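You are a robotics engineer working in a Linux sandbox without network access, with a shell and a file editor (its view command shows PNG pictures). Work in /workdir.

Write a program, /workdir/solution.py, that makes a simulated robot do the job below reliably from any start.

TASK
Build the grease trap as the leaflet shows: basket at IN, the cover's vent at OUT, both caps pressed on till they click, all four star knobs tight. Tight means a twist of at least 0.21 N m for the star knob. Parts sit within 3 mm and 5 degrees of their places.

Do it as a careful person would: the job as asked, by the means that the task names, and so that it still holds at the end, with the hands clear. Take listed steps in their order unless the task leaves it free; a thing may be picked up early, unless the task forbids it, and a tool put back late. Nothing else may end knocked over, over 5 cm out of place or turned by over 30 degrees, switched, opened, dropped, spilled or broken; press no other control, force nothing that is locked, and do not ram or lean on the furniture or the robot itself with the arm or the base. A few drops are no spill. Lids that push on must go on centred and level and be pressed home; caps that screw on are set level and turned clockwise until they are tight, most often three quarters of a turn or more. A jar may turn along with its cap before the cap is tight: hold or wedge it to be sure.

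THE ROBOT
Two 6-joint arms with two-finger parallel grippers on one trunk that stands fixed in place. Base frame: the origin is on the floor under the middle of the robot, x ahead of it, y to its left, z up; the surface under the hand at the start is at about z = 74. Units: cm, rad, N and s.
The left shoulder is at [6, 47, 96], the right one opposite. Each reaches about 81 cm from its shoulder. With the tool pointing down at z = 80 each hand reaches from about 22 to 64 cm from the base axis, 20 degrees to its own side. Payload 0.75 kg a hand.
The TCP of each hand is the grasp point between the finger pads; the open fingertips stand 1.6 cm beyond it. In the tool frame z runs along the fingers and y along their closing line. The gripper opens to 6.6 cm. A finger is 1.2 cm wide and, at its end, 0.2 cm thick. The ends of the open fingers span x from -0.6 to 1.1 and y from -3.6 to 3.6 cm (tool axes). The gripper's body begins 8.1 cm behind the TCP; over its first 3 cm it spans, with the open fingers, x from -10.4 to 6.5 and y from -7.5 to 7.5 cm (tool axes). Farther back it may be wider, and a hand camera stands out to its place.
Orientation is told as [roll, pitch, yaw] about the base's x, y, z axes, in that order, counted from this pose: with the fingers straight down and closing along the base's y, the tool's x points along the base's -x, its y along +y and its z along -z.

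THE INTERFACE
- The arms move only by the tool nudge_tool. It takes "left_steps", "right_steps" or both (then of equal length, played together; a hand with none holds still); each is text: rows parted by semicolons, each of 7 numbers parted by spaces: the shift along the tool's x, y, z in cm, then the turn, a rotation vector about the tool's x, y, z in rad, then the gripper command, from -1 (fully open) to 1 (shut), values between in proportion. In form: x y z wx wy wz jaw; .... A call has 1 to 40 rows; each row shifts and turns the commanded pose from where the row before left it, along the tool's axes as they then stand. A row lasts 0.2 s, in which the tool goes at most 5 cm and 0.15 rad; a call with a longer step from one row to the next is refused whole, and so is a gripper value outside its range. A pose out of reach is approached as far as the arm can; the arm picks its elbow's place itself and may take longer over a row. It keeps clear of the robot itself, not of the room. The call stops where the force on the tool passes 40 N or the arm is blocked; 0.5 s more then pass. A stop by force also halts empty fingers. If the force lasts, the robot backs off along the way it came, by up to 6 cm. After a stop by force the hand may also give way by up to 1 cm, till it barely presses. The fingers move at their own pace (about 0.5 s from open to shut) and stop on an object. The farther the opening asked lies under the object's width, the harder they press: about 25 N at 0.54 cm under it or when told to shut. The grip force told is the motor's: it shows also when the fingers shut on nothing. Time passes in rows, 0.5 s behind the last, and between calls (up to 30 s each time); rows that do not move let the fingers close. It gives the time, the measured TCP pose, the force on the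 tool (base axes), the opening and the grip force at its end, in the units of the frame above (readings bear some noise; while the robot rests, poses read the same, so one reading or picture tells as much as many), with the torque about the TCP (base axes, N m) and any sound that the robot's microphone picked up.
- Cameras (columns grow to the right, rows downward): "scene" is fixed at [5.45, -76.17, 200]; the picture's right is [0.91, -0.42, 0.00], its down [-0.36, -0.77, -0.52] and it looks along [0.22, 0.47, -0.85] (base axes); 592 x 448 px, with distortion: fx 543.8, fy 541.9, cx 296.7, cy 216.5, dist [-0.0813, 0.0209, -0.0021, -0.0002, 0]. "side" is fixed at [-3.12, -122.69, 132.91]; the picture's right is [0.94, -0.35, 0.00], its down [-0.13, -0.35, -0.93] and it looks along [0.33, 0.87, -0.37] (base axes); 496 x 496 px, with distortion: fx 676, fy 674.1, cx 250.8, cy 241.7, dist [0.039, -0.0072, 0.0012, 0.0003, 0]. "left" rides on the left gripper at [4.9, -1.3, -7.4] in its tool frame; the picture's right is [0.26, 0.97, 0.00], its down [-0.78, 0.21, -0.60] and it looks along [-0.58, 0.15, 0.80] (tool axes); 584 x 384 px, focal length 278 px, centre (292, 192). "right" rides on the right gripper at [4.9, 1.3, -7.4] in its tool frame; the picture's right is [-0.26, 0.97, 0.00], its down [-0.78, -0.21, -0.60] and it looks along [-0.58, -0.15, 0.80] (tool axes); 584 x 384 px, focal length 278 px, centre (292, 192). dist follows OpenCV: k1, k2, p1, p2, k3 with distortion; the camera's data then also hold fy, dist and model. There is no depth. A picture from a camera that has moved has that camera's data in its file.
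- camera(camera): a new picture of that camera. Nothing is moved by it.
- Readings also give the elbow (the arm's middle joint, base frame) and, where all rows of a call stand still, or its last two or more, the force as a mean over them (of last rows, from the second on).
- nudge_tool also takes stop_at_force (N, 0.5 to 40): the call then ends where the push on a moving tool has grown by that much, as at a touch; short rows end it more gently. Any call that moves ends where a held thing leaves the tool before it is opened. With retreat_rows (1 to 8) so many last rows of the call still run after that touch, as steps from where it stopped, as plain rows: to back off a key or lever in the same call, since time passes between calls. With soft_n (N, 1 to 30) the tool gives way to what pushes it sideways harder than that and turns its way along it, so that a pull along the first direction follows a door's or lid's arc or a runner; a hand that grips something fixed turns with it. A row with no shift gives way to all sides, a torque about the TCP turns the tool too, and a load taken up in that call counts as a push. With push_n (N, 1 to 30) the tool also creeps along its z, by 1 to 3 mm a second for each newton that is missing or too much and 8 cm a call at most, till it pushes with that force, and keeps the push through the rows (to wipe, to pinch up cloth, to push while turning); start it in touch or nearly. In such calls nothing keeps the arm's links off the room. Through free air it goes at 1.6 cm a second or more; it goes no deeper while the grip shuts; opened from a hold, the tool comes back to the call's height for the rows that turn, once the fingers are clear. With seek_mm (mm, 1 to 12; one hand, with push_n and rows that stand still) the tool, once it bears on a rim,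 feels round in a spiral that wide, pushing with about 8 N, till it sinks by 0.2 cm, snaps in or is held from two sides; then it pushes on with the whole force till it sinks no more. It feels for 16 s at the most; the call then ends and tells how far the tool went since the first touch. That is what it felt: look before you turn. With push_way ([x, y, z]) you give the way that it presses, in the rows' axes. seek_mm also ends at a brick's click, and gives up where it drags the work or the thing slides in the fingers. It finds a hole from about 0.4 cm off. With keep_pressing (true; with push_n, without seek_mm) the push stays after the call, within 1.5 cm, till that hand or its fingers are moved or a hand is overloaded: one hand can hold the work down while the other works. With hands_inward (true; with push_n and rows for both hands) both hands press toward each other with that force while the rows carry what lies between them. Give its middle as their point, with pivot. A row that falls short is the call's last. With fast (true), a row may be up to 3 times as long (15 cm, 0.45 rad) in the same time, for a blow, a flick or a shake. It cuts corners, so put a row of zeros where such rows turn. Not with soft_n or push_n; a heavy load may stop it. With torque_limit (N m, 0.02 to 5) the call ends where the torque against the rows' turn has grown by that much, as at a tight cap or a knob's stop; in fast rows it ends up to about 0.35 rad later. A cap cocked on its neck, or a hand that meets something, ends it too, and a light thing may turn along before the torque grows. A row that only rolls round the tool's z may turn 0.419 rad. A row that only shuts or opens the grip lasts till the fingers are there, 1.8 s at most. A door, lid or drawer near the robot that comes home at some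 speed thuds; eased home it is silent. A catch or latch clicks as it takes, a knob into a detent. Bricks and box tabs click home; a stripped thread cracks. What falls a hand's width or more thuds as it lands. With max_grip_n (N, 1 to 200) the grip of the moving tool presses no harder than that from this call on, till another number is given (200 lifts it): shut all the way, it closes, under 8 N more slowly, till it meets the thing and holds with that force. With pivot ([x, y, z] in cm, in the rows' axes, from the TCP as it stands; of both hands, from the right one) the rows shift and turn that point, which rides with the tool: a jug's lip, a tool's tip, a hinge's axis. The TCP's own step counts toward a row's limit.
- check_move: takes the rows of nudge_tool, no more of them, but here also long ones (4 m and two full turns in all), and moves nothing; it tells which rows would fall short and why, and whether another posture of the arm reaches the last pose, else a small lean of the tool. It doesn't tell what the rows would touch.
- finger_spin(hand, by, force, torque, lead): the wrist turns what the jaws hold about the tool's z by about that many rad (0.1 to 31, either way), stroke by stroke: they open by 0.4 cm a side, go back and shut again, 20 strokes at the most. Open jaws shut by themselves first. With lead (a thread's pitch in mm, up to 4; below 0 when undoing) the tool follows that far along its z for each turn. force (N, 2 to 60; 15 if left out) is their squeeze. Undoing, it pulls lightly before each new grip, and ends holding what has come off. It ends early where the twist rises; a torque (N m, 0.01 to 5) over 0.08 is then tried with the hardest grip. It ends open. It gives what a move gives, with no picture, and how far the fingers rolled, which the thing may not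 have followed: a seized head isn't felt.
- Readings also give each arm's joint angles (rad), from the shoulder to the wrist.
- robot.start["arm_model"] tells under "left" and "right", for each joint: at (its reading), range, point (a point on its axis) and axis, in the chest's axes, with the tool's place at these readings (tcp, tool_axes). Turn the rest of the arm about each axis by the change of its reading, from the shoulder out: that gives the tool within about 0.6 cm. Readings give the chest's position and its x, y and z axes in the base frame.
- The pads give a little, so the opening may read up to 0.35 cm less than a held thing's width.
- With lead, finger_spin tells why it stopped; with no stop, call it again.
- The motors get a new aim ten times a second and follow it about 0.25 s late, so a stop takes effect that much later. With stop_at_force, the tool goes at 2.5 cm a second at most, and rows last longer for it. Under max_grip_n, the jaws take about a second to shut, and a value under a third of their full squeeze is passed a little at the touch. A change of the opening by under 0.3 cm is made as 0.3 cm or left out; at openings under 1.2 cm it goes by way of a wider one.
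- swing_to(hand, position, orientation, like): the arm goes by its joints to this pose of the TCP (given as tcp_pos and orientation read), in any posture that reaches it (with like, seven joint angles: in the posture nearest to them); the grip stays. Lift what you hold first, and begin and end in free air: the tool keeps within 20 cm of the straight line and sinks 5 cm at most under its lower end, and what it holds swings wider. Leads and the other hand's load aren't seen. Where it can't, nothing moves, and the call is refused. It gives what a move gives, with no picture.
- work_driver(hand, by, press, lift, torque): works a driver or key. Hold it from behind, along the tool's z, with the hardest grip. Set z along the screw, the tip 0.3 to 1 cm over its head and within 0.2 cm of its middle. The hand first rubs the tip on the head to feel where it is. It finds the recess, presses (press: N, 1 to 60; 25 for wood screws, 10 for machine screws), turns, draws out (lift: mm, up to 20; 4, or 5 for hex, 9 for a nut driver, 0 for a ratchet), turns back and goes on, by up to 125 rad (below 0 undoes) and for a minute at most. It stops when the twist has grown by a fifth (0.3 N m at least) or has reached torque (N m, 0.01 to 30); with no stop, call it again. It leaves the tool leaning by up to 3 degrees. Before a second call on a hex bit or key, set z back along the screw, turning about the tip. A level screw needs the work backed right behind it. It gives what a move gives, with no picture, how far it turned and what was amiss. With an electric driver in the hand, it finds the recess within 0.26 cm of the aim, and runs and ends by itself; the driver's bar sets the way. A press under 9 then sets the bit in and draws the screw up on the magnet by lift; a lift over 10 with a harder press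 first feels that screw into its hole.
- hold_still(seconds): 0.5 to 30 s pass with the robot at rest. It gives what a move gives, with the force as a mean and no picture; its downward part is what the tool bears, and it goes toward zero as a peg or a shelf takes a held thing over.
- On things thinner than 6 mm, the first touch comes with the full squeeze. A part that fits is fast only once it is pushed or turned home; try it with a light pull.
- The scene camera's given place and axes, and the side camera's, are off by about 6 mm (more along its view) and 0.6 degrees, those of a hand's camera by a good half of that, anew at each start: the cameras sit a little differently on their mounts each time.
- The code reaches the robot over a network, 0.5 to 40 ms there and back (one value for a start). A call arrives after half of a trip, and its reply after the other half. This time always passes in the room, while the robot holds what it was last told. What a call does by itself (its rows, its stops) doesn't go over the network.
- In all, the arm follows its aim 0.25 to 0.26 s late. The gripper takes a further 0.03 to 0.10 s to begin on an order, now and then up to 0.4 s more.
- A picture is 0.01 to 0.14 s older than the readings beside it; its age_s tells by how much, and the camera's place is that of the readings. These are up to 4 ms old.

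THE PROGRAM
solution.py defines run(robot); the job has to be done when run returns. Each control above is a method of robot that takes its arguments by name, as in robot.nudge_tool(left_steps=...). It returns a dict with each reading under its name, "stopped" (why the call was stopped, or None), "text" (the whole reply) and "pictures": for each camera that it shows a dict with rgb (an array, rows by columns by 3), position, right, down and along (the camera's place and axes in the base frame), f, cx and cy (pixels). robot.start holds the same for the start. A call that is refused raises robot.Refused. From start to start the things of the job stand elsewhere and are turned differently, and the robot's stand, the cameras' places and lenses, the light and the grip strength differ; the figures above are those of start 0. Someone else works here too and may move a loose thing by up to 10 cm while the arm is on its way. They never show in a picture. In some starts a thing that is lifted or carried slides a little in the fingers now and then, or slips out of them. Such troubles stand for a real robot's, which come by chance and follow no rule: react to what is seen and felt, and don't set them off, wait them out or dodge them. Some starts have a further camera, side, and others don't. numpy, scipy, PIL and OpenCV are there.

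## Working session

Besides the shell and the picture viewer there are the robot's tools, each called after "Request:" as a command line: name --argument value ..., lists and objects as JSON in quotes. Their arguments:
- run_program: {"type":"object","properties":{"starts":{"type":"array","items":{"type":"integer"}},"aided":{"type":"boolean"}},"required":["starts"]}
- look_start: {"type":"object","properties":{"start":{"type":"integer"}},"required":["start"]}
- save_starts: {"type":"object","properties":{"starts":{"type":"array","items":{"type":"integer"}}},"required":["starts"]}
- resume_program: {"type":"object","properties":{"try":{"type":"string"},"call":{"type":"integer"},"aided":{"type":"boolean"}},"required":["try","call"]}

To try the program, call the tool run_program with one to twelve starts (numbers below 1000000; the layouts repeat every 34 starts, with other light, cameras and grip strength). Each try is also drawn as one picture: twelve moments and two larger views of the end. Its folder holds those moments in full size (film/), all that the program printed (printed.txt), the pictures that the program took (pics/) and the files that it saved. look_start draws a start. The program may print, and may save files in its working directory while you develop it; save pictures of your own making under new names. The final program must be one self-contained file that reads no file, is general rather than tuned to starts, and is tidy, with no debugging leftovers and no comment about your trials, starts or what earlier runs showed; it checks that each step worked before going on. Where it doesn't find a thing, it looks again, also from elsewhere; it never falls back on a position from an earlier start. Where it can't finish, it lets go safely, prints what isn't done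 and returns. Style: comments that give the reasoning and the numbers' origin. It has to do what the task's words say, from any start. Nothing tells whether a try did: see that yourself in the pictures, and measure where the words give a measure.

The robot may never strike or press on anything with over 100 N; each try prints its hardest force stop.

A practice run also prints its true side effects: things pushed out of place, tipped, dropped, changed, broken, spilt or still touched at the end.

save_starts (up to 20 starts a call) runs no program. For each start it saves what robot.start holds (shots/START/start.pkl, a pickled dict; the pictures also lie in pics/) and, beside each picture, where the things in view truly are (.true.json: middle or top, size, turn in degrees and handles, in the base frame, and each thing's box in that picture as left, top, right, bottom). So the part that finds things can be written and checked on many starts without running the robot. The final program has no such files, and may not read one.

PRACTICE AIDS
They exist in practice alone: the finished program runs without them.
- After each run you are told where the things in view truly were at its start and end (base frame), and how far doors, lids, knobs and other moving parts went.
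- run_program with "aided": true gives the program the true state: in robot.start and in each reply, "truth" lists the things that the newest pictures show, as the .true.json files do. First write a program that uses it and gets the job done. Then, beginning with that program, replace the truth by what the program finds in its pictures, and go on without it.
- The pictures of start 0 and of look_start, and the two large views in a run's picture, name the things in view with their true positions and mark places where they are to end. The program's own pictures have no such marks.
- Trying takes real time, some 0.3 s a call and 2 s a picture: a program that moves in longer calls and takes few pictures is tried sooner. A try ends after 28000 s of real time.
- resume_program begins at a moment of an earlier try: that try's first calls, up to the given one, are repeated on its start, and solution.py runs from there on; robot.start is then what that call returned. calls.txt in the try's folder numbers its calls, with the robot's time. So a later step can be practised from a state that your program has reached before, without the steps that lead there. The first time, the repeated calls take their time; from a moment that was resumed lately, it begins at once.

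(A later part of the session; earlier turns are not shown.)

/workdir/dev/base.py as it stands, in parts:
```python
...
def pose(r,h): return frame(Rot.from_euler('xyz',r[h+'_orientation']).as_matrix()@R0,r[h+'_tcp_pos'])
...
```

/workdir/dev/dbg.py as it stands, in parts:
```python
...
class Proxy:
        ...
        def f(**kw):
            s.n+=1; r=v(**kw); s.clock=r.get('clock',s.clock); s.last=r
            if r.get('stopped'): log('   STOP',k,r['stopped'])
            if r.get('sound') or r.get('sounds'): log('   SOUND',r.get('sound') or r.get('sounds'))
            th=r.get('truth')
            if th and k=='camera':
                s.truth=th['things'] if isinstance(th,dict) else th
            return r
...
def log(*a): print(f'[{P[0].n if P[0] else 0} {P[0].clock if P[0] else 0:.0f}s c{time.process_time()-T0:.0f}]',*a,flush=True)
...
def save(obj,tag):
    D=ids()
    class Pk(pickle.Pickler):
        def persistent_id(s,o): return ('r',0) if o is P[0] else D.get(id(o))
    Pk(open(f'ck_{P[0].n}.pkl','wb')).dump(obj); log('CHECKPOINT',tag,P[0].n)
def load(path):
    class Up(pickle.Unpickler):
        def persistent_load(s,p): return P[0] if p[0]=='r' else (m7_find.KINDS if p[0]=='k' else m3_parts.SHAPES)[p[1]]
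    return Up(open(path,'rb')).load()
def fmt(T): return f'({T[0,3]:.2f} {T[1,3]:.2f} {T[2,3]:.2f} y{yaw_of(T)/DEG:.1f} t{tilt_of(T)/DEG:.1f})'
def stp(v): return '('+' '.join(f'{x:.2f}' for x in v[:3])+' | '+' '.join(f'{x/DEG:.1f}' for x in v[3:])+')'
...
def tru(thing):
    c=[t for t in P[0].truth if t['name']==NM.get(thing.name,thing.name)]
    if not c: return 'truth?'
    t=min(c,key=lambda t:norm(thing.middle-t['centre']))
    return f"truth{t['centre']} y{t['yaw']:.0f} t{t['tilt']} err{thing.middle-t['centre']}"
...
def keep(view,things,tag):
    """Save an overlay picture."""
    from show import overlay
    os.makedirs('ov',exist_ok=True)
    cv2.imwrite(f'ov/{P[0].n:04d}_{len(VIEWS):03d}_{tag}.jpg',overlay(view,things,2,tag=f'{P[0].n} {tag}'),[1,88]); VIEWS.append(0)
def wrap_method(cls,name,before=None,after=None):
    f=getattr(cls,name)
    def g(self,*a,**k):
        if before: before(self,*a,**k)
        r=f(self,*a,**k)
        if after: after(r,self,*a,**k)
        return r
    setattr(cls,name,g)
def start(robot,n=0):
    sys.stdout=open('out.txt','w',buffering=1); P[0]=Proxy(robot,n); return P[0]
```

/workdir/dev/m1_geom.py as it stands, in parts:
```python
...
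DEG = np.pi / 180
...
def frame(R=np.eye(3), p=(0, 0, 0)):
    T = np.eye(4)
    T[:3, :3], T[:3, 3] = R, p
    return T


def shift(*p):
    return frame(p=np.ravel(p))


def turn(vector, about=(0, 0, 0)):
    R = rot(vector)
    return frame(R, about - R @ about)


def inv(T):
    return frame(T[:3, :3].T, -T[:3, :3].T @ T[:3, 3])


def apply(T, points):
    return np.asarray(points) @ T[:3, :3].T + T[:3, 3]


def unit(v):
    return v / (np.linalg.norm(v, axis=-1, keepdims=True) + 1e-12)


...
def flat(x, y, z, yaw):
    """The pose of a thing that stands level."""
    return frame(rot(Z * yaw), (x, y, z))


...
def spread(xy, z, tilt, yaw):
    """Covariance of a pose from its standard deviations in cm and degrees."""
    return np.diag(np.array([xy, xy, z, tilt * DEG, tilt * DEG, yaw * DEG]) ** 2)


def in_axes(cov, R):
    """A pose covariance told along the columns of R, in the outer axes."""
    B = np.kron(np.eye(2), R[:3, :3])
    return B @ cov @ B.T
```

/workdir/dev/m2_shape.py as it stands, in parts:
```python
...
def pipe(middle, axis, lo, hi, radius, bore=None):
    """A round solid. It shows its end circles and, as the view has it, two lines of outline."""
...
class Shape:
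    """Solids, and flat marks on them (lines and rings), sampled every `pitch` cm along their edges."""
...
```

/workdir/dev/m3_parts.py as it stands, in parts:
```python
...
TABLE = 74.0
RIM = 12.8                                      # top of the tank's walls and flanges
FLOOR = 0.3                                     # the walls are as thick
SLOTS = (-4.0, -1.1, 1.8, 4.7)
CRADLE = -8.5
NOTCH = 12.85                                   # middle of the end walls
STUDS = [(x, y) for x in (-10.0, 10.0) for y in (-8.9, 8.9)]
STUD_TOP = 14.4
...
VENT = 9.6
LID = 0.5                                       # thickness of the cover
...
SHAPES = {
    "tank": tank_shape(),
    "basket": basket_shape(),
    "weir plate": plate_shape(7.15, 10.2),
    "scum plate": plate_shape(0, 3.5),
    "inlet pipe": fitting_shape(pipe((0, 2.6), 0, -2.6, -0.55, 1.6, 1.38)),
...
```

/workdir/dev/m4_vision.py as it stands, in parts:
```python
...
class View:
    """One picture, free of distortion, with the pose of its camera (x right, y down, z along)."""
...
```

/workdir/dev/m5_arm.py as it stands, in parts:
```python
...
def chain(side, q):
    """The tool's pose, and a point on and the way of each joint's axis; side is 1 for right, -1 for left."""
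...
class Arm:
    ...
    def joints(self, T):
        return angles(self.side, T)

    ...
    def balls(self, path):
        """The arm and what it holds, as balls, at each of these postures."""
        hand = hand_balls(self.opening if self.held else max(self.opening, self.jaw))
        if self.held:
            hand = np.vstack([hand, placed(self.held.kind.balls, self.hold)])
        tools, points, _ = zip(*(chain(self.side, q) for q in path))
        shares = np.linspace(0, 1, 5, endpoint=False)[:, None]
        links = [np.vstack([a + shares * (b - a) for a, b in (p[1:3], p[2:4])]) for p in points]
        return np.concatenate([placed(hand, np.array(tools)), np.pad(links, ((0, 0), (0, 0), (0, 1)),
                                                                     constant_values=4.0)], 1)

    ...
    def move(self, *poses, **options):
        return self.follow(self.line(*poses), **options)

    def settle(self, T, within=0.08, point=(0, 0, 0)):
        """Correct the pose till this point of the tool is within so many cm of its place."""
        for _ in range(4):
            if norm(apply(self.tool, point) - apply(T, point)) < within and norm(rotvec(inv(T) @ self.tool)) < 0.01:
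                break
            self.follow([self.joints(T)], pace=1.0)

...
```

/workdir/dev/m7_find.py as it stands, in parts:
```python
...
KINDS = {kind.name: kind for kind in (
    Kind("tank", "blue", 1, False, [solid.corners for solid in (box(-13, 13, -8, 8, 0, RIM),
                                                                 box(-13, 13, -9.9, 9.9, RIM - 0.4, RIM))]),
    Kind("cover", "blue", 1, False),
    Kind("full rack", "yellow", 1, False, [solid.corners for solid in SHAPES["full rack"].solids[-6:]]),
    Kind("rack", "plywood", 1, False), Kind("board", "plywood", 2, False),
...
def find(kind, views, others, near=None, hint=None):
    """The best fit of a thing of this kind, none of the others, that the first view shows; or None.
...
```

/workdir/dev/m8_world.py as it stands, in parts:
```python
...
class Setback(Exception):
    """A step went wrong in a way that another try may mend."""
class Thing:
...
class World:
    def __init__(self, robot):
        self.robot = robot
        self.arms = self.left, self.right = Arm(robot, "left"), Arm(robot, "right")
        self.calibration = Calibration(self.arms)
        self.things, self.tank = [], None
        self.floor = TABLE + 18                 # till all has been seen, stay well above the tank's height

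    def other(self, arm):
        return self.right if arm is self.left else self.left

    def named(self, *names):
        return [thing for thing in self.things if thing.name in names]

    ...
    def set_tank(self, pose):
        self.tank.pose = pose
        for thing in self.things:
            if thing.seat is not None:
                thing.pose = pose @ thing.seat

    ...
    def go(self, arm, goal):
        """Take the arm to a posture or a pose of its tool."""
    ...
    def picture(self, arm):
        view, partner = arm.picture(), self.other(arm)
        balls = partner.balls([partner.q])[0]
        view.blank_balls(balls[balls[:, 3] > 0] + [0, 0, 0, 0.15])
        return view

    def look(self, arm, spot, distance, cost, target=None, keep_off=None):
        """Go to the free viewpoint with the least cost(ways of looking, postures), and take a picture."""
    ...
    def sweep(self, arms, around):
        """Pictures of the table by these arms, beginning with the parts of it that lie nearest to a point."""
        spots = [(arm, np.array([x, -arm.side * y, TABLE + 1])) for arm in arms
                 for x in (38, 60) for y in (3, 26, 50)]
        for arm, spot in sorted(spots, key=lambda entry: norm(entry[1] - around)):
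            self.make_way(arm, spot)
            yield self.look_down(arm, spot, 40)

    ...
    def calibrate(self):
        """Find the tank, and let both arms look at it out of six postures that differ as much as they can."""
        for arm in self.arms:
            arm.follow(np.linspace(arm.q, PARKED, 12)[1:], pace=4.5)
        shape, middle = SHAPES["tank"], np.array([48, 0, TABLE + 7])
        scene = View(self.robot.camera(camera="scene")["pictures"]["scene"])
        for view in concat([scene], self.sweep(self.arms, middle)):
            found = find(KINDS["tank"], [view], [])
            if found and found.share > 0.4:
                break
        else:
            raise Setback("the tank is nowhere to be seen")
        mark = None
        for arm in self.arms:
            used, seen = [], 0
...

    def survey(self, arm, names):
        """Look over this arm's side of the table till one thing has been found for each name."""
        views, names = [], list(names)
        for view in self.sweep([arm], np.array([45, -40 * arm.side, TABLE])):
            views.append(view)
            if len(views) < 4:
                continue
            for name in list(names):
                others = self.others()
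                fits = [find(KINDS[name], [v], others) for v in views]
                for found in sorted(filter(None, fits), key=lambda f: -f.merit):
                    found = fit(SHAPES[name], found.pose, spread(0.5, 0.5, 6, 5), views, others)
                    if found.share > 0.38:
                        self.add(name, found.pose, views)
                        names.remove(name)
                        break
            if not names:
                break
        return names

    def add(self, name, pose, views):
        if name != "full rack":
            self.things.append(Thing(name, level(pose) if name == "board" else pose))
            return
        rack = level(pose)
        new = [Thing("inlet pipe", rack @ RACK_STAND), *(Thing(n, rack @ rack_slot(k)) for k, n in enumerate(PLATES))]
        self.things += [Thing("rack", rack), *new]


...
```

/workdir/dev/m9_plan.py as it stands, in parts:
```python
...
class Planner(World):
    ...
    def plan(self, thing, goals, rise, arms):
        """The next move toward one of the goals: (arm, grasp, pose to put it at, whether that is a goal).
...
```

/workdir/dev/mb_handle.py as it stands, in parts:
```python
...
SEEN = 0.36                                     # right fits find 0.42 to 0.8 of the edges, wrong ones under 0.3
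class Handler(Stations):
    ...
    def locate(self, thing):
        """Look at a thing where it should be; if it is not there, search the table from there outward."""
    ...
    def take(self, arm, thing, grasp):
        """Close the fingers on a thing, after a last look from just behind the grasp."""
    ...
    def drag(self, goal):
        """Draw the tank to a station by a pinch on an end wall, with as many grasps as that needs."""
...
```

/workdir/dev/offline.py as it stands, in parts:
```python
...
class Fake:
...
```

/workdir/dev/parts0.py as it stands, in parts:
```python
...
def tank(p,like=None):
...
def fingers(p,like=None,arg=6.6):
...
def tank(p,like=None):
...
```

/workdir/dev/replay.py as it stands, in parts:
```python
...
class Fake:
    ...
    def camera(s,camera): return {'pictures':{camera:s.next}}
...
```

Request:
run_program --starts '[16,11,0]' --aided true

```text
start 16: the program ran to its end; ended at 10 s after 4 calls; force stops 0; side effects: none; picture: runs/014_start16/film.png
truly, at the start (base frame, cm): grease trap tank middle [44.8, 5.1, 81.2], turned -86.0 degrees; strainer basket middle [59.9, -35.8, 80.7], turned -142.0 degrees; weir plate middle [52.5, -13.4, 80.9], turned -90.0 degrees; scum plate middle [52.5, -20.6, 80.9], turned -90.0 degrees; weir plate middle [52.5, -17.0, 80.9], turned -90.0 degrees; scum plate middle [52.5, -24.2, 80.9], turned -90.0 degrees; inlet pipe middle [36.0, -15.9, 79.2], turned -90.0 degrees; outlet tee middle [28.8, -35.4, 76.8], turned 92.0 degrees; grease trap cover middle [50.5, 40.0, 76.8], turned -90.0 degrees; rodding cap middle [32.5, 35.5, 75.9], turned -180.0 degrees; star knob middle [36.3, 59.4, 74.8], turned -79.0 degrees; star knob middle [29.7, 58.6, 74.8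], turned 66.0 degrees; star knob middle [36.6, 47.5, 75.6], turned 176.0 degrees; star knob middle [29.3, 44.1, 75.6], turned -38.0 degrees; vent cap middle [31.5, 28.4, 75.6], turned 179.0 degrees; lid board middle [45.0, 40.0, 74.4], turned -90.0 degrees
truly, at the end (base frame, cm): grease trap tank middle [44.8, 5.1, 81.2], turned -86.0 degrees; strainer basket middle [59.9, -35.8, 80.7], turned -142.0 degrees; weir plate middle [52.5, -13.4, 80.9], turned -90.0 degrees; scum plate middle [52.5, -20.6, 80.9], turned -90.0 degrees; weir plate middle [52.5, -17.0, 80.9], turned -90.0 degrees; scum plate middle [52.5, -24.2, 80.9], turned -90.0 degrees; inlet pipe middle [36.0, -15.9, 79.2], turned -90.0 degrees; outlet tee middle [28.8, -35.4, 76.8], turned 92.0 degrees; grease trap cover middle [50.5, 40.0, 76.8], turned -90.0 degrees; rodding cap middle [32.5, 35.5, 75.9], turned -180.0 degrees; star knob middle [36.3, 59.4, 74.8], turned -79.0 degrees; star knob middle [29.7, 58.6, 74.8], turned 66.0 degrees; star knob middle [36.6, 47.5, 75.6], turned 176.0 degrees; star knob middle [29.3, 44.1, 75.6], turned -38.0 degrees; vent cap middle [31.5, 28.4, 75.6], turned 179.0 degrees

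start 11: the program ran to its end; ended at 8 s after 3 calls; force stops 0; side effects: none; picture: runs/014_start11/film.png
truly, at the start (base frame, cm): grease trap tank middle [59.1, -7.9, 81.2], turned 1.0 degrees; strainer basket middle [60.8, -45.1, 80.7], turned 79.0 degrees; weir plate middle [62.4, -28.4, 80.9], turned -94.0 degrees; scum plate middle [61.9, -35.6, 80.9], turned -94.0 degrees; weir plate middle [62.2, -32.0, 80.9], turned -94.0 degrees; scum plate middle [61.6, -39.2, 80.9], turned -94.0 degrees; inlet pipe middle [45.8, -29.6, 79.2], turned -94.0 degrees; outlet tee middle [42.0, -64.0, 76.3], turned 132.0 degrees; grease trap cover middle [69.6, 23.9, 76.8], turned -108.0 degrees; rodding cap middle [40.7, 21.1, 75.9], turned -21.0 degrees; star knob middle [55.1, 44.5, 74.8], turned 61.0 degrees; star knob middle [41.6, 44.1, 74.8], turned -75.0 degrees; star knob middle [48.9, 29.3, 75.6], turned 154.0 degrees; star knob middle [42.6, 33.8, 75.6], turned -70.0 degrees; vent cap middle [46.6, 12.3, 75.6], turned 28.0 degrees; lid board middle [55.1, 25.0, 74.4], turned -90.0 degrees
truly, at the end (base frame, cm): grease trap tank middle [59.1, -7.9, 81.2], turned 1.0 degrees; strainer basket middle [60.8, -45.1, 80.7], turned 79.0 degrees; weir plate middle [62.4, -28.4, 80.9], turned -94.0 degrees; scum plate middle [61.9, -35.6, 80.9], turned -94.0 degrees; weir plate middle [62.2, -32.0, 80.9], turned -94.0 degrees; scum plate middle [61.6, -39.2, 80.9], turned -94.0 degrees; inlet pipe middle [45.8, -29.6, 79.2], turned -94.0 degrees; outlet tee middle [42.0, -64.0, 76.3], turned 132.0 degrees; grease trap cover middle [69.6, 23.9, 76.8], turned -108.0 degrees; rodding cap middle [40.7, 21.1, 75.9], turned -21.0 degrees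; star knob middle [55.1, 44.5, 74.8], turned 61.0 degrees; star knob middle [41.6, 44.1, 74.8], turned -75.0 degrees; star knob middle [48.9, 29.3, 75.6], turned 154.0 degrees; star knob middle [42.6, 33.8, 75.6], turned -70.0 degrees; vent cap middle [46.6, 12.3, 75.6], turned 28.0 degrees

start 0: the program ran to its end; ended at 11 s after 4 calls; force stops 0; side effects: none; picture: runs/014_start0/film.png
truly, at the start (base frame, cm): grease trap tank middle [42.5, -2.2, 81.2], turned -126.0 degrees; strainer basket middle [53.1, -48.1, 80.6], turned -124.0 degrees; weir plate middle [52.5, -23.4, 80.9], turned -90.0 degrees; scum plate middle [52.5, -30.6, 80.9], turned -90.0 degrees; weir plate middle [52.5, -27.0, 80.9], turned -90.0 degrees; scum plate middle [52.5, -34.2, 80.9], turned -90.0 degrees; inlet pipe middle [36.0, -25.9, 79.2], turned -90.0 degrees; outlet tee middle [33.2, -47.0, 77.1], turned -124.0 degrees; grease trap cover middle [50.5, 30.0, 76.8], turned -90.0 degrees; rodding cap middle [32.8, 23.4, 75.9], turned -33.0 degrees; star knob middle [36.5, 44.9, 74.9], turned 75.0 degrees; star knob middle [28.2, 43.0, 75.1], turned 156.0 degrees; star knob middle [37.5, 34.4, 75.6], turned 180.0 degrees; star knob middle [31.3, 34.4, 75.6], turned 180.0 degrees; vent cap middle [32.1, 17.9, 75.6], turned 170.0 degrees; lid board middle [45.0, 30.0, 74.4], turned -90.0 degrees
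truly, at the end (base frame, cm): grease trap tank middle [42.5, -2.2, 81.2], turned -126.0 degrees; strainer basket middle [53.1, -48.1, 80.6], turned -124.0 degrees; weir plate middle [52.5, -23.4, 80.9], turned -90.0 degrees; scum plate middle [52.5, -30.6, 80.9], turned -90.0 degrees; weir plate middle [52.5, -27.0, 80.9], turned -90.0 degrees; scum plate middle [52.5, -34.2, 80.9], turned -90.0 degrees; inlet pipe middle [36.0, -25.9, 79.2], turned -90.0 degrees; outlet tee middle [33.2, -47.0, 77.1], turned -124.0 degrees; grease trap cover middle [50.5, 30.0, 76.8], turned -90.0 degrees; rodding cap middle [32.8, 23.4, 75.9], turned -33.0 degrees; star knob middle [36.5, 44.9, 74.9], turned 75.0 degrees; star knob middle [28.2, 43.0, 75.1], turned 156.0 degrees; star knob middle [37.5, 34.4, 75.6], turned 180.0 degrees; star knob middle [31.3, 34.4, 75.6], turned 180.0 degrees; vent cap middle [32.1, 17.9, 75.6], turned 170.0 degrees
```

```bash
cd /workdir; tail -n 40 runs/014*/out.txt
```

```text
==> runs/014_start0/out.txt <==
[4 10s c1] Traceback (most recent call last):
  File "solution.py", line 10, in run
    w=Handler(robot); w.calibrate()
                      ~~~~~~~~~~~^^
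  File "/workdir/dev/m8_world.py", line 183, in calibrate
    view = self.look(arm, apply(mark.pose, 7 * Z), 37, cost)
  File "/workdir/dev/m8_world.py", line 130, in look
    raise Setback(f"the {arm.name} hand has no place to look from")
m8_world.Setback: the left hand has no place to look from


==> runs/014_start11/out.txt <==
[3 8s c1] Traceback (most recent call last):
  File "solution.py", line 10, in run
    w=Handler(robot); w.calibrate()
                      ~~~~~~~~~~~^^
  File "/workdir/dev/m8_world.py", line 163, in calibrate
    for view in concat([scene], self.sweep(self.arms, middle)):
                ~~~~~~^^^^^^^^^^^^^^^^^^^^^^^^^^^^^^^^^^^^^^^^
  File "/workdir/dev/m8_world.py", line 147, in sweep
    yield self.look_down(arm, spot, 40)
          ~~~~~~~~~~~~~~^^^^^^^^^^^^^^^
  File "/workdir/dev/m8_world.py", line 139, in look_down
    return self.look(arm, spot, distance, cost, target)
           ~~~~~~~~~^^^^^^^^^^^^^^^^^^^^^^^^^^^^^^^^^^^
  File "/workdir/dev/m8_world.py", line 130, in look
    raise Setback(f"the {arm.name} hand has no place to look from")
m8_world.Setback: the left hand has no place to look from


==> runs/014_start16/out.txt <==
[4 10s c1] Traceback (most recent call last):
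  File "solution.py", line 10, in run
    w=Handler(robot); w.calibrate()
                      ~~~~~~~~~~~^^
  File "/workdir/dev/m8_world.py", line 183, in calibrate
    view = self.look(arm, apply(mark.pose, 7 * Z), 37, cost)
  File "/workdir/dev/m8_world.py", line 130, in look
    raise Setback(f"the {arm.name} hand has no place to look from")
m8_world.Setback: the left hand has no place to look from
```

```bash
cd /workdir; export OMP_NUM_THREADS=1 OPENBLAS_NUM_THREADS=1
python3 - <<'E'
s=open('dev/m5_arm.py').read()
s=s.replace("for a, b in (p[1:3], p[2:4])]) for p in points]","for a, b in (p[1:3], p[2:4])])[2:] for p in points]")
open('dev/m5_arm.py','w').write(s)
E
python3 - <<'E'
import sys; sys.path.insert(0,'/workdir/dev')
from offline import *
from mb_handle import *
w=Handler(Fake(16))
for a in w.arms:
    a.read=chain(a.side,PARKED)[0]
    def fol(path,a=a,**k): a.read=chain(a.side,path[-1])[0]; print(a.name,len(path),path[-1]); return True
    a.follow=fol
w.picture=lambda a:None
t0=time.time()
for v in w.sweep(w.arms,np.array([48,0,81])): print(time.time()-t0)
E
```

```text
left 63 [0.76 0.55 0.84 0.41 1.58 1.71]
0.027158021926879883
left 63 [-0.9  -0.35  2.    0.    1.3   0.  ]
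right 64 [0.77 0.54 0.84 0.4  1.59 1.73]
0.07407593727111816
right 64 [-0.9  -0.35  2.    0.    1.3   0.  ]
left 53 [0.47 0.66 0.77 0.37 1.17 2.55]
0.11704802513122559
left 53 [-0.9  -0.35  2.    0.    1.3   0.  ]
right 53 [0.48 0.67 0.73 0.36 1.2  2.58]
0.15850329399108887
left 47 [0.31 0.08 1.55 0.44 1.55 1.21]
0.17923855781555176
right 22 [0.34 0.19 1.38 0.4  1.76 0.91]
0.190809965133667
left 20 [0.28 0.48 0.96 0.22 1.32 2.35]
0.20200872421264648
right 16 [0.29 0.49 0.93 0.21 1.34 2.38]
0.21143245697021484
left 25 [-0.33  0.09  1.54  0.34  1.8   0.62]
0.22282624244689941
right 25 [-0.33  0.07  1.54  0.33  1.82  0.63]
0.23619556427001953
left 19 [-0.22  0.45  1.    0.37  1.45  1.87]
0.24636530876159668
right 19 [-0.21  0.45  1.    0.37  1.46  1.89]
0.25676465034484863
```

Request:
run_program --starts '[16]' --aided true

```text
start 16: the program ran to its end; ended at 184 s after 55 calls; force stops 0; side effects: none; picture: runs/015_start16/film.png
truly, at the start (base frame, cm): grease trap tank middle [44.8, 5.1, 81.2], turned -86.0 degrees; strainer basket middle [59.9, -35.8, 80.7], turned -142.0 degrees; weir plate middle [52.5, -13.4, 80.9], turned -90.0 degrees; scum plate middle [52.5, -20.6, 80.9], turned -90.0 degrees; weir plate middle [52.5, -17.0, 80.9], turned -90.0 degrees; scum plate middle [52.5, -24.2, 80.9], turned -90.0 degrees; inlet pipe middle [36.0, -15.9, 79.2], turned -90.0 degrees; outlet tee middle [28.8, -35.4, 76.8], turned 92.0 degrees; grease trap cover middle [50.5, 40.0, 76.8], turned -90.0 degrees; rodding cap middle [32.5, 35.5, 75.9], turned -180.0 degrees; star knob middle [36.3, 59.4, 74.8], turned -79.0 degrees; star knob middle [29.7, 58.6, 74.8], turned 66.0 degrees; star knob middle [36.6, 47.5, 75.6],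 turned 176.0 degrees; star knob middle [29.3, 44.1, 75.6], turned -38.0 degrees; vent cap middle [31.5, 28.4, 75.6], turned 179.0 degrees; lid board middle [45.0, 40.0, 74.4], turned -90.0 degrees
truly, at the end (base frame, cm): grease trap tank middle [44.8, 5.1, 81.2], turned -86.0 degrees; strainer basket middle [59.9, -35.8, 80.7], turned -142.0 degrees; weir plate middle [52.5, -13.4, 80.9], turned -90.0 degrees; scum plate middle [52.5, -20.6, 80.9], turned -90.0 degrees; weir plate middle [52.5, -17.0, 80.9], turned -90.0 degrees; scum plate middle [52.5, -24.2, 80.9], turned -90.0 degrees; inlet pipe middle [36.0, -15.9, 79.2], turned -90.0 degrees; outlet tee middle [28.8, -35.4, 76.8], turned 92.0 degrees; grease trap cover middle [50.5, 40.0, 76.8], turned -90.0 degrees; rodding cap middle [32.5, 35.5, 75.9], turned -180.0 degrees; star knob middle [36.3, 59.4, 74.8], turned -79.0 degrees; star knob middle [29.7, 58.6, 74.8], turned 66.0 degrees; star knob middle [36.6, 47.5, 75.6], turned 176.0 degrees; star knob middle [29.3, 44.1, 75.6], turned -38.0 degrees; vent cap middle [31.5, 28.4, 75.6], turned 179.0 degrees; trap leaflet middle [87.1, 19.4, 87.3], turned -94.0 degrees
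```

```bash
cd /workdir; tail -n 40 runs/015*/out.txt
```

```text
[34 113s c5] cal [array([ 0.26,  0.14,  0.23, -0.8 , -1.9 , -4.54]), array([-2.01, -0.03,  0.24,  5.02, -0.21, -3.87])] (45.25 5.26 74.05 y-85.8 t0.2) truth[44.8, 5.1, 81.2] y-86 t0 err[0.47 0.16 0.02] [1, 4, 14, 3, 10, 0, 6, 5, 5, 10, 6, 2]
[42 130s c15] missing []
[42 130s c15] tank (45.25 5.26 74.05 y-85.8 t0.2) truth[44.8, 5.1, 81.2] y-86 t0 err[0.47 0.16 0.02]
[42 130s c15] rack (45.08 -23.75 74.00 y-90.5 t0.0) truth[45.0, -23.9, 79.1] y-90 t0 err[0.08 0.15 0.03]
[42 130s c15] inlet pipe (36.14 -15.67 76.00 y-90.5 t0.0) truth[36.0, -15.9, 79.2] y-90 t0 err[0.14 0.23 0.  ]
[42 130s c15] weir plate (52.66 -13.26 74.80 y-90.5 t0.0) truth[52.5, -13.4, 80.9] y-90 t0 err[ 0.16  0.14 -0.  ]
[42 130s c15] weir plate (52.63 -16.86 74.80 y-90.5 t0.0) truth[52.5, -17.0, 80.9] y-90 t0 err[ 0.13  0.14 -0.  ]
[42 130s c15] scum plate (52.60 -20.46 74.80 y-90.5 t0.0) truth[52.5, -20.6, 80.9] y-90 t0 err[ 0.1   0.14 -0.  ]
[42 130s c15] scum plate (52.57 -24.06 74.80 y-90.5 t0.0) truth[52.5, -24.2, 80.9] y-90 t0 err[ 0.07  0.14 -0.  ]
[42 130s c15] basket (59.89 -35.59 74.60 y37.5 t0.2) truth[59.9, -35.8, 80.7] y-142 t0 err[ 0.01  0.21 -0.2 ]
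[42 130s c15] outlet tee (29.26 -34.69 75.58 y92.0 t57.8) truth[28.8, -35.4, 76.8] y92 t58 err[-0.04  0.35  0.01]
[55 184s c37] missing ['board']
[55 184s c37] cover (50.95 40.15 74.51 y-90.1 t0.3) truth[50.5, 40.0, 76.8] y-90 t0 err[ 0.46  0.15 -0.27]
[55 184s c37] rodding cap (32.89 35.74 74.59 y0.0 t1.8) truth[32.5, 35.5, 75.9] y-180 t0 err[ 0.41  0.21 -0.16]
[55 184s c37] vent cap (31.90 28.58 74.60 y15.1 t5.8) truth[31.5, 28.4, 75.6] y179 t0 err[ 0.47  0.14 -0.2 ]
[55 184s c37] star knob (30.09 58.97 73.86 y5.4 t5.7) truth[29.7, 58.6, 74.8] y66 t0 err[ 0.44  0.31 -0.15]
[55 184s c37] star knob (36.79 59.67 73.87 y40.6 t3.6) truth[36.3, 59.4, 74.8] y-79 t0 err[ 0.49  0.22 -0.13]
[55 184s c37] star knob (29.68 44.29 74.67 y22.9 t5.3) truth[29.3, 44.1, 75.6] y-38 t0 err[ 0.44  0.24 -0.13]
[55 184s c37] star knob (37.09 47.73 74.60 y56.4 t0.9) truth[36.6, 47.5, 75.6] y176 t0 err[ 0.49  0.22 -0.2 ]
[55 184s c37] CHECKPOINT survey 55
```

```bash
cd /workdir; export OMP_NUM_THREADS=1 OPENBLAS_NUM_THREADS=1
cat > dev/mc_insert.py <<'E'
from mb_handle import *
# ======================================================================================
# Building in. The free hand's camera watches the part and the tank together, so that what the arms' readings
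# are still off by drops out.
# ======================================================================================
# A pinched part can slide along the pads and swivel between them, but hardly move across them (tool axes).
SLIDE = np.diag(np.array([0.25, 0.12, 0.25, 0.8 * DEG, 3 * DEG, 0.8 * DEG]) ** 2)
SHAPES["closed tank"] = Shape([box(-13, 13, -8, 8, 0, RIM), box(-13, 13, -9.88, 9.88, RIM - 0.4, RIM),
                               *(pipe(stud, 2, RIM + LID, STUD_TOP - 0.05, 0.29) for stud in STUDS)], 0.5)


class Step:
    """A part and its seat in the tank's frame. Counted from there upward, it first meets its guides at `mouth`
    and is clear of the tank at `clear`."""

    def __init__(self, name, x, y, z, mouth, clear):
        self.name, self.seat, self.mouth, self.clear = name, shift(x, y, z), mouth, clear
        turns = {6: 12}.get(KINDS[name].turns, KINDS[name].turns)       # a knob may start at any turn
        self.seats = np.array([self.seat @ turn(Z * k * 2 * np.pi / turns) for k in range(turns)])


STEPS = [Step("basket", CRADLE, 0, FLOOR, 12.5, 13.7),
         *(Step(name, x, 0, FLOOR, 12.5, 13.7) for name, x in zip(("weir plate", "scum plate") * 2, SLOTS)),
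         Step("inlet pipe", -NOTCH, 0, 6.4, 6.4, 8.0), Step("outlet tee", NOTCH, 0, 6.4, 6.4, 12.5),
         Step("rodding cap", VENT, 0, 10.3, 0.7, 3.5), Step("cover", 0, 0, RIM, 1.6, 3.0),
         *(Step("star knob", x, y, RIM + LID, 1.1, 2.8) for x, y in STUDS),
         Step("vent cap", VENT, 0, RIM + 0.85, 1.0, 2.8)]


def about(cov, point, T):
    """A covariance of moves about a point, as one of the pose T."""
    J = np.eye(6)
    J[:3, 3:] = np.cross(np.eye(3), T[:3, 3] - point).T
    return J @ cov @ J.T


class Inserter(Handler):
    def fit_held(self, arm, views):
        """Measure how the part sits in the fingers."""
        thing, T = arm.held, arm.tool @ arm.hold
        cov = about(in_axes(SLIDE, arm.tool), arm.tool[:3, 3], T)
        found = fit(thing.shape, T, cov, views, self.others(thing))
        if not found or found.share < 0.45:
            wide = fit(thing.shape, T, 12 * cov, views, self.others(thing), starts=300)
            found = wide if wide and (not found or wide.score > found.score) else found
        if not found or found.share < 0.3:
            raise Setback(f"the {thing.name} is not seen in the fingers")
        thing.pose, arm.hold = found.pose, inv(arm.tool) @ found.pose
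        return found

    def register(self, views):
        """Find the tank in these pictures, then correct each camera's pose by how it shows the tank."""
        shape, others = self.tank.shape, self.others(self.tank)
        found = fit(shape, self.tank.pose, spread(0.5, 0.2, 0.3, 1.5), views, others)
        if not found or found.share < SEEN:
            raise Setback("the tank is no longer where it was")
        self.set_tank(found.pose)
        for view in views:
            own = fit(shape, found.pose, spread(0.15, 0.15, 0.2, 0.2), [view], others, starts=16)
            if own and own.share > SEEN:
                view.pose = found.pose @ inv(own.pose) @ view.pose

    def sight(self, arm):
        views = [self.picture(each) for each in self.arms]
        self.register(views)
        return self.fit_held(arm, views)

    def watch(self, arm, step, seat, tools):
        """Bring the other hand's camera to where it sees the mouth from aside, clear of these poses of the arm."""
        spot = apply(self.tank.pose @ seat, step.mouth * Z)
        own = unit((spot - (tools[0] @ arm.mount)[:3, 3]) * [1, 1, 0])
        balls = arm.balls(arm.joints(tools)).reshape(-1, 4)

        def cost(ways, _):
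            lean = np.arccos(-ways[:, 2])
            return 1.5 * np.abs(lean - 0.85) + 0.5 * np.abs(unit(ways * [1, 1, 0]) @ own)

        distance = min(16 + 1.2 * SHAPES[step.name].radius, 32)
        return self.look(self.other(arm), spot, distance, cost, self.tank, balls)
E
python3 - <<'E'
s=open('/workdir/dev/m8_world.py').read()
a=s.index('    def survey'); b=s.index('    def add(self, name')
s=s[:a]+'''    def survey(self, arm, names):
        """Look over this arm's side of the table till one thing has been found for each name."""
        views, names = [], list(names)
        for view in self.sweep([arm], np.array([45, -40 * arm.side, TABLE])):
            views.append(view)
            if len(views) < 4:
                continue
            for name in list(names):
                others, large = self.others(), SHAPES[name].radius > 15
                fits = [find(KINDS[name], [v], others) for v in views + [self.scene] * int(large)]
                for found in sorted(filter(None, fits), key=lambda f: -f.merit):
                    cov = spread(1.3, 0.4, 1, 2) if large else spread(0.5, 0.5, 6, 5)
                    found = fit(SHAPES[name], found.pose, cov, views, others)
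                    if found and found.share > 0.38:
                        self.add(name, found.pose, views)
                        names.remove(name)
                        break
            if not names:
                break
        return names

'''+s[b:]
s=s.replace('''        scene = View(self.robot.camera(camera="scene")["pictures"]["scene"])
        for view in concat([scene],''','''        self.scene = View(self.robot.camera(camera="scene")["pictures"]["scene"])
        for view in concat([self.scene],''')
s=s.replace("self.things, self.tank = [], None","self.things, self.tank, self.scene = [], None, None")
open('/workdir/dev/m8_world.py','w').write(s)
E
cat >> dev/dbg.py <<'E'
def trace(cls):
    """Log the main methods and save overlays."""
    def ov(w,views,things,tag):
        for v in views: keep(v,[(t.shape,t.pose) for t in things],tag)
    wrap_method(cls,'recognise',after=lambda r,w,t,views,hint:(log(' recognise',t.name,r,fmt(t.pose),tru(t)),ov(w,views,[t],'rec')))
    wrap_method(cls,'take',before=lambda w,a,t,g:log(' take',a.name,t.name,g),after=lambda r,w,a,t,g:log('  took: opening',a.opening,'lean',round(np.arccos(-a.tool[2,2])/DEG),fmt(t.pose),tru(t)))
    wrap_method(cls,'fit_held',after=lambda r,w,a,views:(log('  held',f'{r.share:.2f} n{r.count}',fmt(a.held.pose),'in tank',fmt(inv(w.tank.pose)@a.held.pose),'hold',a.hold[:3,3],'sd',stp(np.sqrt(np.diag(r.cov))),tru(a.held),'| tank',fmt(w.tank.pose),tru(w.tank)),ov(w,views,[a.held,w.tank],'held')))
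E
cat > solution.py <<'E'
import os
os.environ['OMP_NUM_THREADS']=os.environ['OPENBLAS_NUM_THREADS']='1'
import sys; sys.path.insert(0,'/workdir/dev')
from mc_insert import *
from dbg import *
cv2.setNumThreads(1)
trace(Inserter)
def run(robot):
    robot=start(robot,55)
    try:
        w=load('/workdir/runs/015_start16/ck_55.pkl'); w.__class__=Inserter
        w.things.append(Thing('board',flat(45.4,40.2,74,-np.pi/2)))
        w.drag(np.array([36,8,-np.pi/2]))
        save(w,'dragged')
        cover=w.named('cover')[0]; step=STEPS[8]
        w.locate(cover)
        arm,g,goal,final=w.plan(cover,w.tank.pose@step.seats,step.clear,w.arms)
        w.take(arm,cover,g)
        arm.move(shift(3*Z)@arm.tool,pace=1.5)
        w.fit_held(arm,[w.picture(arm)])
        tool=lambda h:w.tank.pose@shift(h*Z)@step.seat@inv(arm.hold)
        w.go(arm,tool(step.clear))
        w.watch(arm,step,step.seat,np.array([tool(step.clear),tool(0)]))
        w.sight(arm)
        arm.move(tool(step.mouth+0.5),pace=1); arm.settle(tool(step.mouth+0.5))
        w.sight(arm)
        save(w,'cover above')
    except Exception: log(traceback.format_exc())
E
```

```text
(no output)
```

Request:
resume_program --try "015_start16" --call 55 --aided true

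```text
start 16: the program ran to its end; ended at 253 s after 42 calls; force stops 0; side effects: gt lid is still touched; picture: runs/016_start16/film.png
truly, at the start (base frame, cm): grease trap tank middle [44.8, 5.1, 81.2], turned -86.0 degrees; strainer basket middle [59.9, -35.8, 80.7], turned -142.0 degrees; weir plate middle [52.5, -13.4, 80.9], turned -90.0 degrees; scum plate middle [52.5, -20.6, 80.9], turned -90.0 degrees; weir plate middle [52.5, -17.0, 80.9], turned -90.0 degrees; scum plate middle [52.5, -24.2, 80.9], turned -90.0 degrees; inlet pipe middle [36.0, -15.9, 79.2], turned -90.0 degrees; outlet tee middle [28.8, -35.4, 76.8], turned 92.0 degrees; grease trap cover middle [50.5, 40.0, 76.8], turned -90.0 degrees; rodding cap middle [32.5, 35.5, 75.9], turned -180.0 degrees; star knob middle [36.3, 59.4, 74.8], turned -79.0 degrees; star knob middle [29.7, 58.6, 74.8], turned 66.0 degrees; star knob middle [36.6, 47.5, 75.6], turned 176.0 degrees; star knob middle [29.3, 44.1, 75.6], turned -38.0 degrees; vent cap middle [31.5, 28.4, 75.6], turned 179.0 degrees; lid board middle [45.0, 40.0, 74.4], turned -90.0 degrees
truly, at the end (base frame, cm): grease trap tank middle [35.6, 7.9, 81.2], turned -89.0 degrees; strainer basket middle [59.9, -35.8, 80.7], turned -142.0 degrees; weir plate middle [52.5, -13.4, 80.9], turned -90.0 degrees; scum plate middle [52.5, -20.6, 80.9], turned -90.0 degrees; weir plate middle [52.5, -17.0, 80.9], turned -90.0 degrees; scum plate middle [52.5, -24.2, 80.9], turned -90.0 degrees; inlet pipe middle [36.0, -15.9, 79.2], turned -90.0 degrees; outlet tee middle [28.8, -35.4, 76.8], turned 92.0 degrees; grease trap cover middle [35.5, 8.0, 91.1], turned -89.0 degrees; rodding cap middle [32.5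, 35.5, 75.9], turned 180.0 degrees; star knob middle [36.3, 59.4, 74.8], turned -79.0 degrees; star knob middle [29.7, 58.6, 74.8], turned 66.0 degrees; star knob middle [36.6, 47.5, 75.6], turned 176.0 degrees; star knob middle [29.3, 44.1, 75.6], turned -38.0 degrees; vent cap middle [31.5, 28.4, 75.6], turned 179.0 degrees; trap parts board middle [45.0, -23.9, 79.1], turned -90.0 degrees
```

```bash
cd /workdir; ls runs | tail -2; tail -n 40 runs/016*/out.txt
```

```text
015_start16
016_start16
[56 185s c0]  take left tank 15
[64 196s c1]   took: opening 0.27 lean 1 (45.14 5.25 74.02 y-85.9 t0.5) truth[44.8, 5.1, 81.2] y-86 t0 err[ 0.4   0.16 -0.01]
[72 209s c1]  recognise tank True (36.11 7.94 74.11 y-89.6 t0.2) truth[35.6, 7.9, 81.2] y-89 t0 err[0.54 0.05 0.08]
[72 209s c1] CHECKPOINT dragged 72
[76 216s c1]  recognise cover True (50.95 40.15 74.54 y-90.3 t0.3) truth[50.5, 40.0, 76.8] y-90 t0 err[ 0.46  0.14 -0.24]
[76 216s c1]  take left cover 13
[85 236s c1]   took: opening 1.57 lean 0 (50.92 40.15 74.56 y-90.1 t0.2) truth[50.5, 40.0, 76.8] y-90 t0 err[ 0.42  0.15 -0.21]
[87 237s c2]   held 0.51 n220 (50.51 40.24 77.03 y-90.2 t0.6) in tank (-32.20 14.59 3.03 y-0.5 t0.4) hold [ 0.02 -0.01  3.47] sd (0.01 0.01 0.01 | 0.1 0.1 0.1) truth[50.1, 40.1, 79.3] y-90 t1 err[ 0.43  0.14 -0.24] | tank (36.11 7.94 74.11 y-89.6 t0.2) truth[35.6, 7.9, 81.2] y-89 t0 err[0.54 0.05 0.08]
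[92 250s c3]   held 0.52 n642 (36.14 8.10 89.17 y-89.9 t1.5) in tank (0.20 0.09 15.05 y-0.3 t1.6) hold [ 0.05 -0.02  3.49] sd (0.00 0.01 0.01 | 0.1 0.1 0.1) truth[35.6, 7.8, 91.3] y-90 t2 err[ 0.52  0.25 -0.11] | tank (35.97 8.30 74.12 y-89.6 t0.3) truth[35.6, 7.9, 81.2] y-89 t0 err[0.41 0.4  0.09]
[97 253s c3]   held 0.53 n640 (35.98 8.32 89.02 y-89.6 t0.4) in tank (0.01 -0.05 14.89 y-0.1 t0.4) hold [ 0.06 -0.02  3.49] sd (0.00 0.01 0.01 | 0.1 0.1 0.1) truth[35.5, 8.0, 91.1] y-89 t0 err[ 0.48  0.33 -0.06] | tank (35.95 8.33 74.13 y-89.6 t0.3) truth[35.6, 7.9, 81.2] y-89 t0 err[0.39 0.43 0.1 ]
[97 253s c3] CHECKPOINT cover above 97
```

```bash
cd /workdir; ls runs/016_start16/ov; cat > tmp/ov.py <<'E'
import sys,cv2,glob,numpy as np
# usage: ov.py run scale cols pattern[:x0,y0,x1,y1]...
d=glob.glob(f'/workdir/runs/{sys.argv[1]}*')[0]; sc=float(sys.argv[2]); c=int(sys.argv[3]); ims=[]
for p in sys.argv[4:]:
    crop=None
    if ':' in p: p,crop=p.split(':'); crop=[2*int(v) for v in crop.split(',')]
    for f in sorted(glob.glob(f'{d}/ov/{p}*')):
        im=cv2.imread(f)
        if crop: im=im[crop[1]:crop[3],crop[0]:crop[2]]
        ims.append(cv2.resize(im,None,fx=sc/2,fy=sc/2,interpolation=cv2.INTER_AREA if sc<2 else cv2.INTER_CUBIC))
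H=max(i.shape[0] for i in ims); W=max(i.shape[1] for i in ims)
o=np.zeros((H*((len(ims)+c-1)//c),W*c,3),np.uint8)
for k,i in enumerate(ims): o[k//c*H:k//c*H+i.shape[0],k%c*W:k%c*W+i.shape[1]]=i
cv2.imwrite('/workdir/tmp/a.png',o)
E
rm -f tmp/a.png; python3 tmp/ov.py 016 1.6 2 0097
```

```text
0072_000_rec.jpg
0072_001_rec.jpg
0076_002_rec.jpg
0076_003_rec.jpg
0087_004_held.jpg
0092_005_held.jpg
0092_006_held.jpg
0097_007_held.jpg
0097_008_held.jpg
```

View /workdir/tmp/a.png

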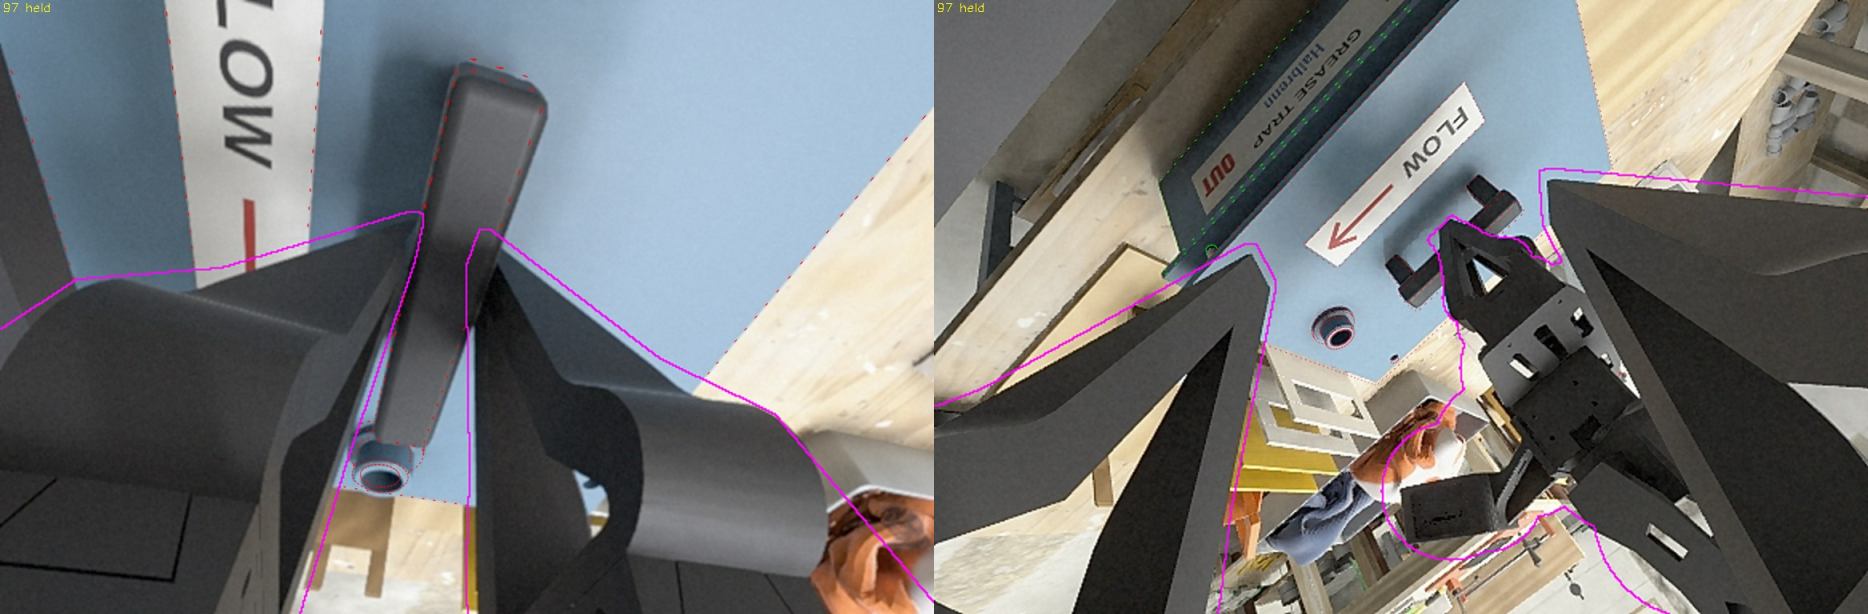

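```bash
cd /workdir
cat > solution.py <<'E'
import os
os.environ['OMP_NUM_THREADS']=os.environ['OPENBLAS_NUM_THREADS']='1'
import sys; sys.path.insert(0,'/workdir/dev')
from mc_insert import *
from dbg import *
cv2.setNumThreads(1)
trace(Inserter)
def run(robot):
    robot=start(robot,97)
    try:
        w=load('/workdir/runs/016_start16/ck_97.pkl'); arm=w.left; step=STEPS[8]
        w.set_tank(flat(36.11,7.94,74.12,-89.6*DEG))
        def tool(h,dx=0,dy=0): return w.tank.pose@shift(dx,dy,h)@step.seat@inv(arm.hold)
        def now(): return fmt(inv(w.tank.pose)@arm.tool@arm.hold)
        for dx,dy in [(0,0),(0.15,0),(-0.15,0),(0,0.15),(0,-0.15),(0.3,0),(-0.3,0),(0,0.3),(0,-0.3)]:
            arm.move(tool(2.1,dx,dy),pace=1); arm.settle(tool(2.1,dx,dy),0.05); a=now()
            arm.move(tool(1.45,dx,dy),pace=0.3); b=now()
            arm.move(tool(0.6,dx,dy),pace=0.3); c=now(); f=arm.force
            robot.camera(camera='right')
            w.others()
            log(dx,dy,a,b,c,f,tru(arm.held),tru(w.tank))
            arm.move(shift(1.8*Z)@arm.tool,pace=0.5)
        log({k:v for k,v in arm.reply.items() if k not in('pictures','truth')})
    except Exception: log(traceback.format_exc())
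E
```

```text
(no output)
```

Request:
resume_program --try "016_start16" --call 97 --aided true

```text
start 16: the program ran to its end; ended at 356 s after 79 calls; force stops 0; side effects: gt lid is still touched; picture: runs/017_start16/film.png
truly, at the start (base frame, cm): grease trap tank middle [44.8, 5.1, 81.2], turned -86.0 degrees; strainer basket middle [59.9, -35.8, 80.7], turned -142.0 degrees; weir plate middle [52.5, -13.4, 80.9], turned -90.0 degrees; scum plate middle [52.5, -20.6, 80.9], turned -90.0 degrees; weir plate middle [52.5, -17.0, 80.9], turned -90.0 degrees; scum plate middle [52.5, -24.2, 80.9], turned -90.0 degrees; inlet pipe middle [36.0, -15.9, 79.2], turned -90.0 degrees; outlet tee middle [28.8, -35.4, 76.8], turned 92.0 degrees; grease trap cover middle [50.5, 40.0, 76.8], turned -90.0 degrees; rodding cap middle [32.5, 35.5, 75.9], turned -180.0 degrees; star knob middle [36.3, 59.4, 74.8], turned -79.0 degrees; star knob middle [29.7, 58.6, 74.8], turned 66.0 degrees; star knob middle [36.6, 47.5, 75.6], turned 176.0 degrees; star knob middle [29.3, 44.1, 75.6], turned -38.0 degrees; vent cap middle [31.5, 28.4, 75.6], turned 179.0 degrees; lid board middle [45.0, 40.0, 74.4], turned -90.0 degrees
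truly, at the end (base frame, cm): grease trap tank middle [35.6, 8.0, 81.2], turned -89.0 degrees; strainer basket middle [59.9, -35.8, 80.7], turned -142.0 degrees; weir plate middle [52.5, -13.4, 80.9], turned -90.0 degrees; scum plate middle [52.5, -20.6, 80.9], turned -90.0 degrees; weir plate middle [52.5, -17.0, 80.9], turned -90.0 degrees; scum plate middle [52.5, -24.2, 80.9], turned -90.0 degrees; inlet pipe middle [36.0, -15.9, 79.2], turned -90.0 degrees; outlet tee middle [28.8, -35.4, 76.8], turned 92.0 degrees; grease trap cover middle [35.3, 7.8, 91.4], turned -89.0 degrees; rodding cap middle [32.5, 35.5, 75.9], turned 180.0 degrees; star knob middle [36.3, 59.4, 74.8], turned -79.0 degrees; star knob middle [29.7, 58.6, 74.8], turned 66.0 degrees; star knob middle [36.6, 47.5, 75.6], turned 176.0 degrees; star knob middle [29.3, 44.1, 75.6], turned -38.0 degrees; vent cap middle [31.5, 28.4, 75.6], turned 179.0 degrees; trap parts board middle [45.0, -23.9, 79.1], turned -90.0 degrees
```

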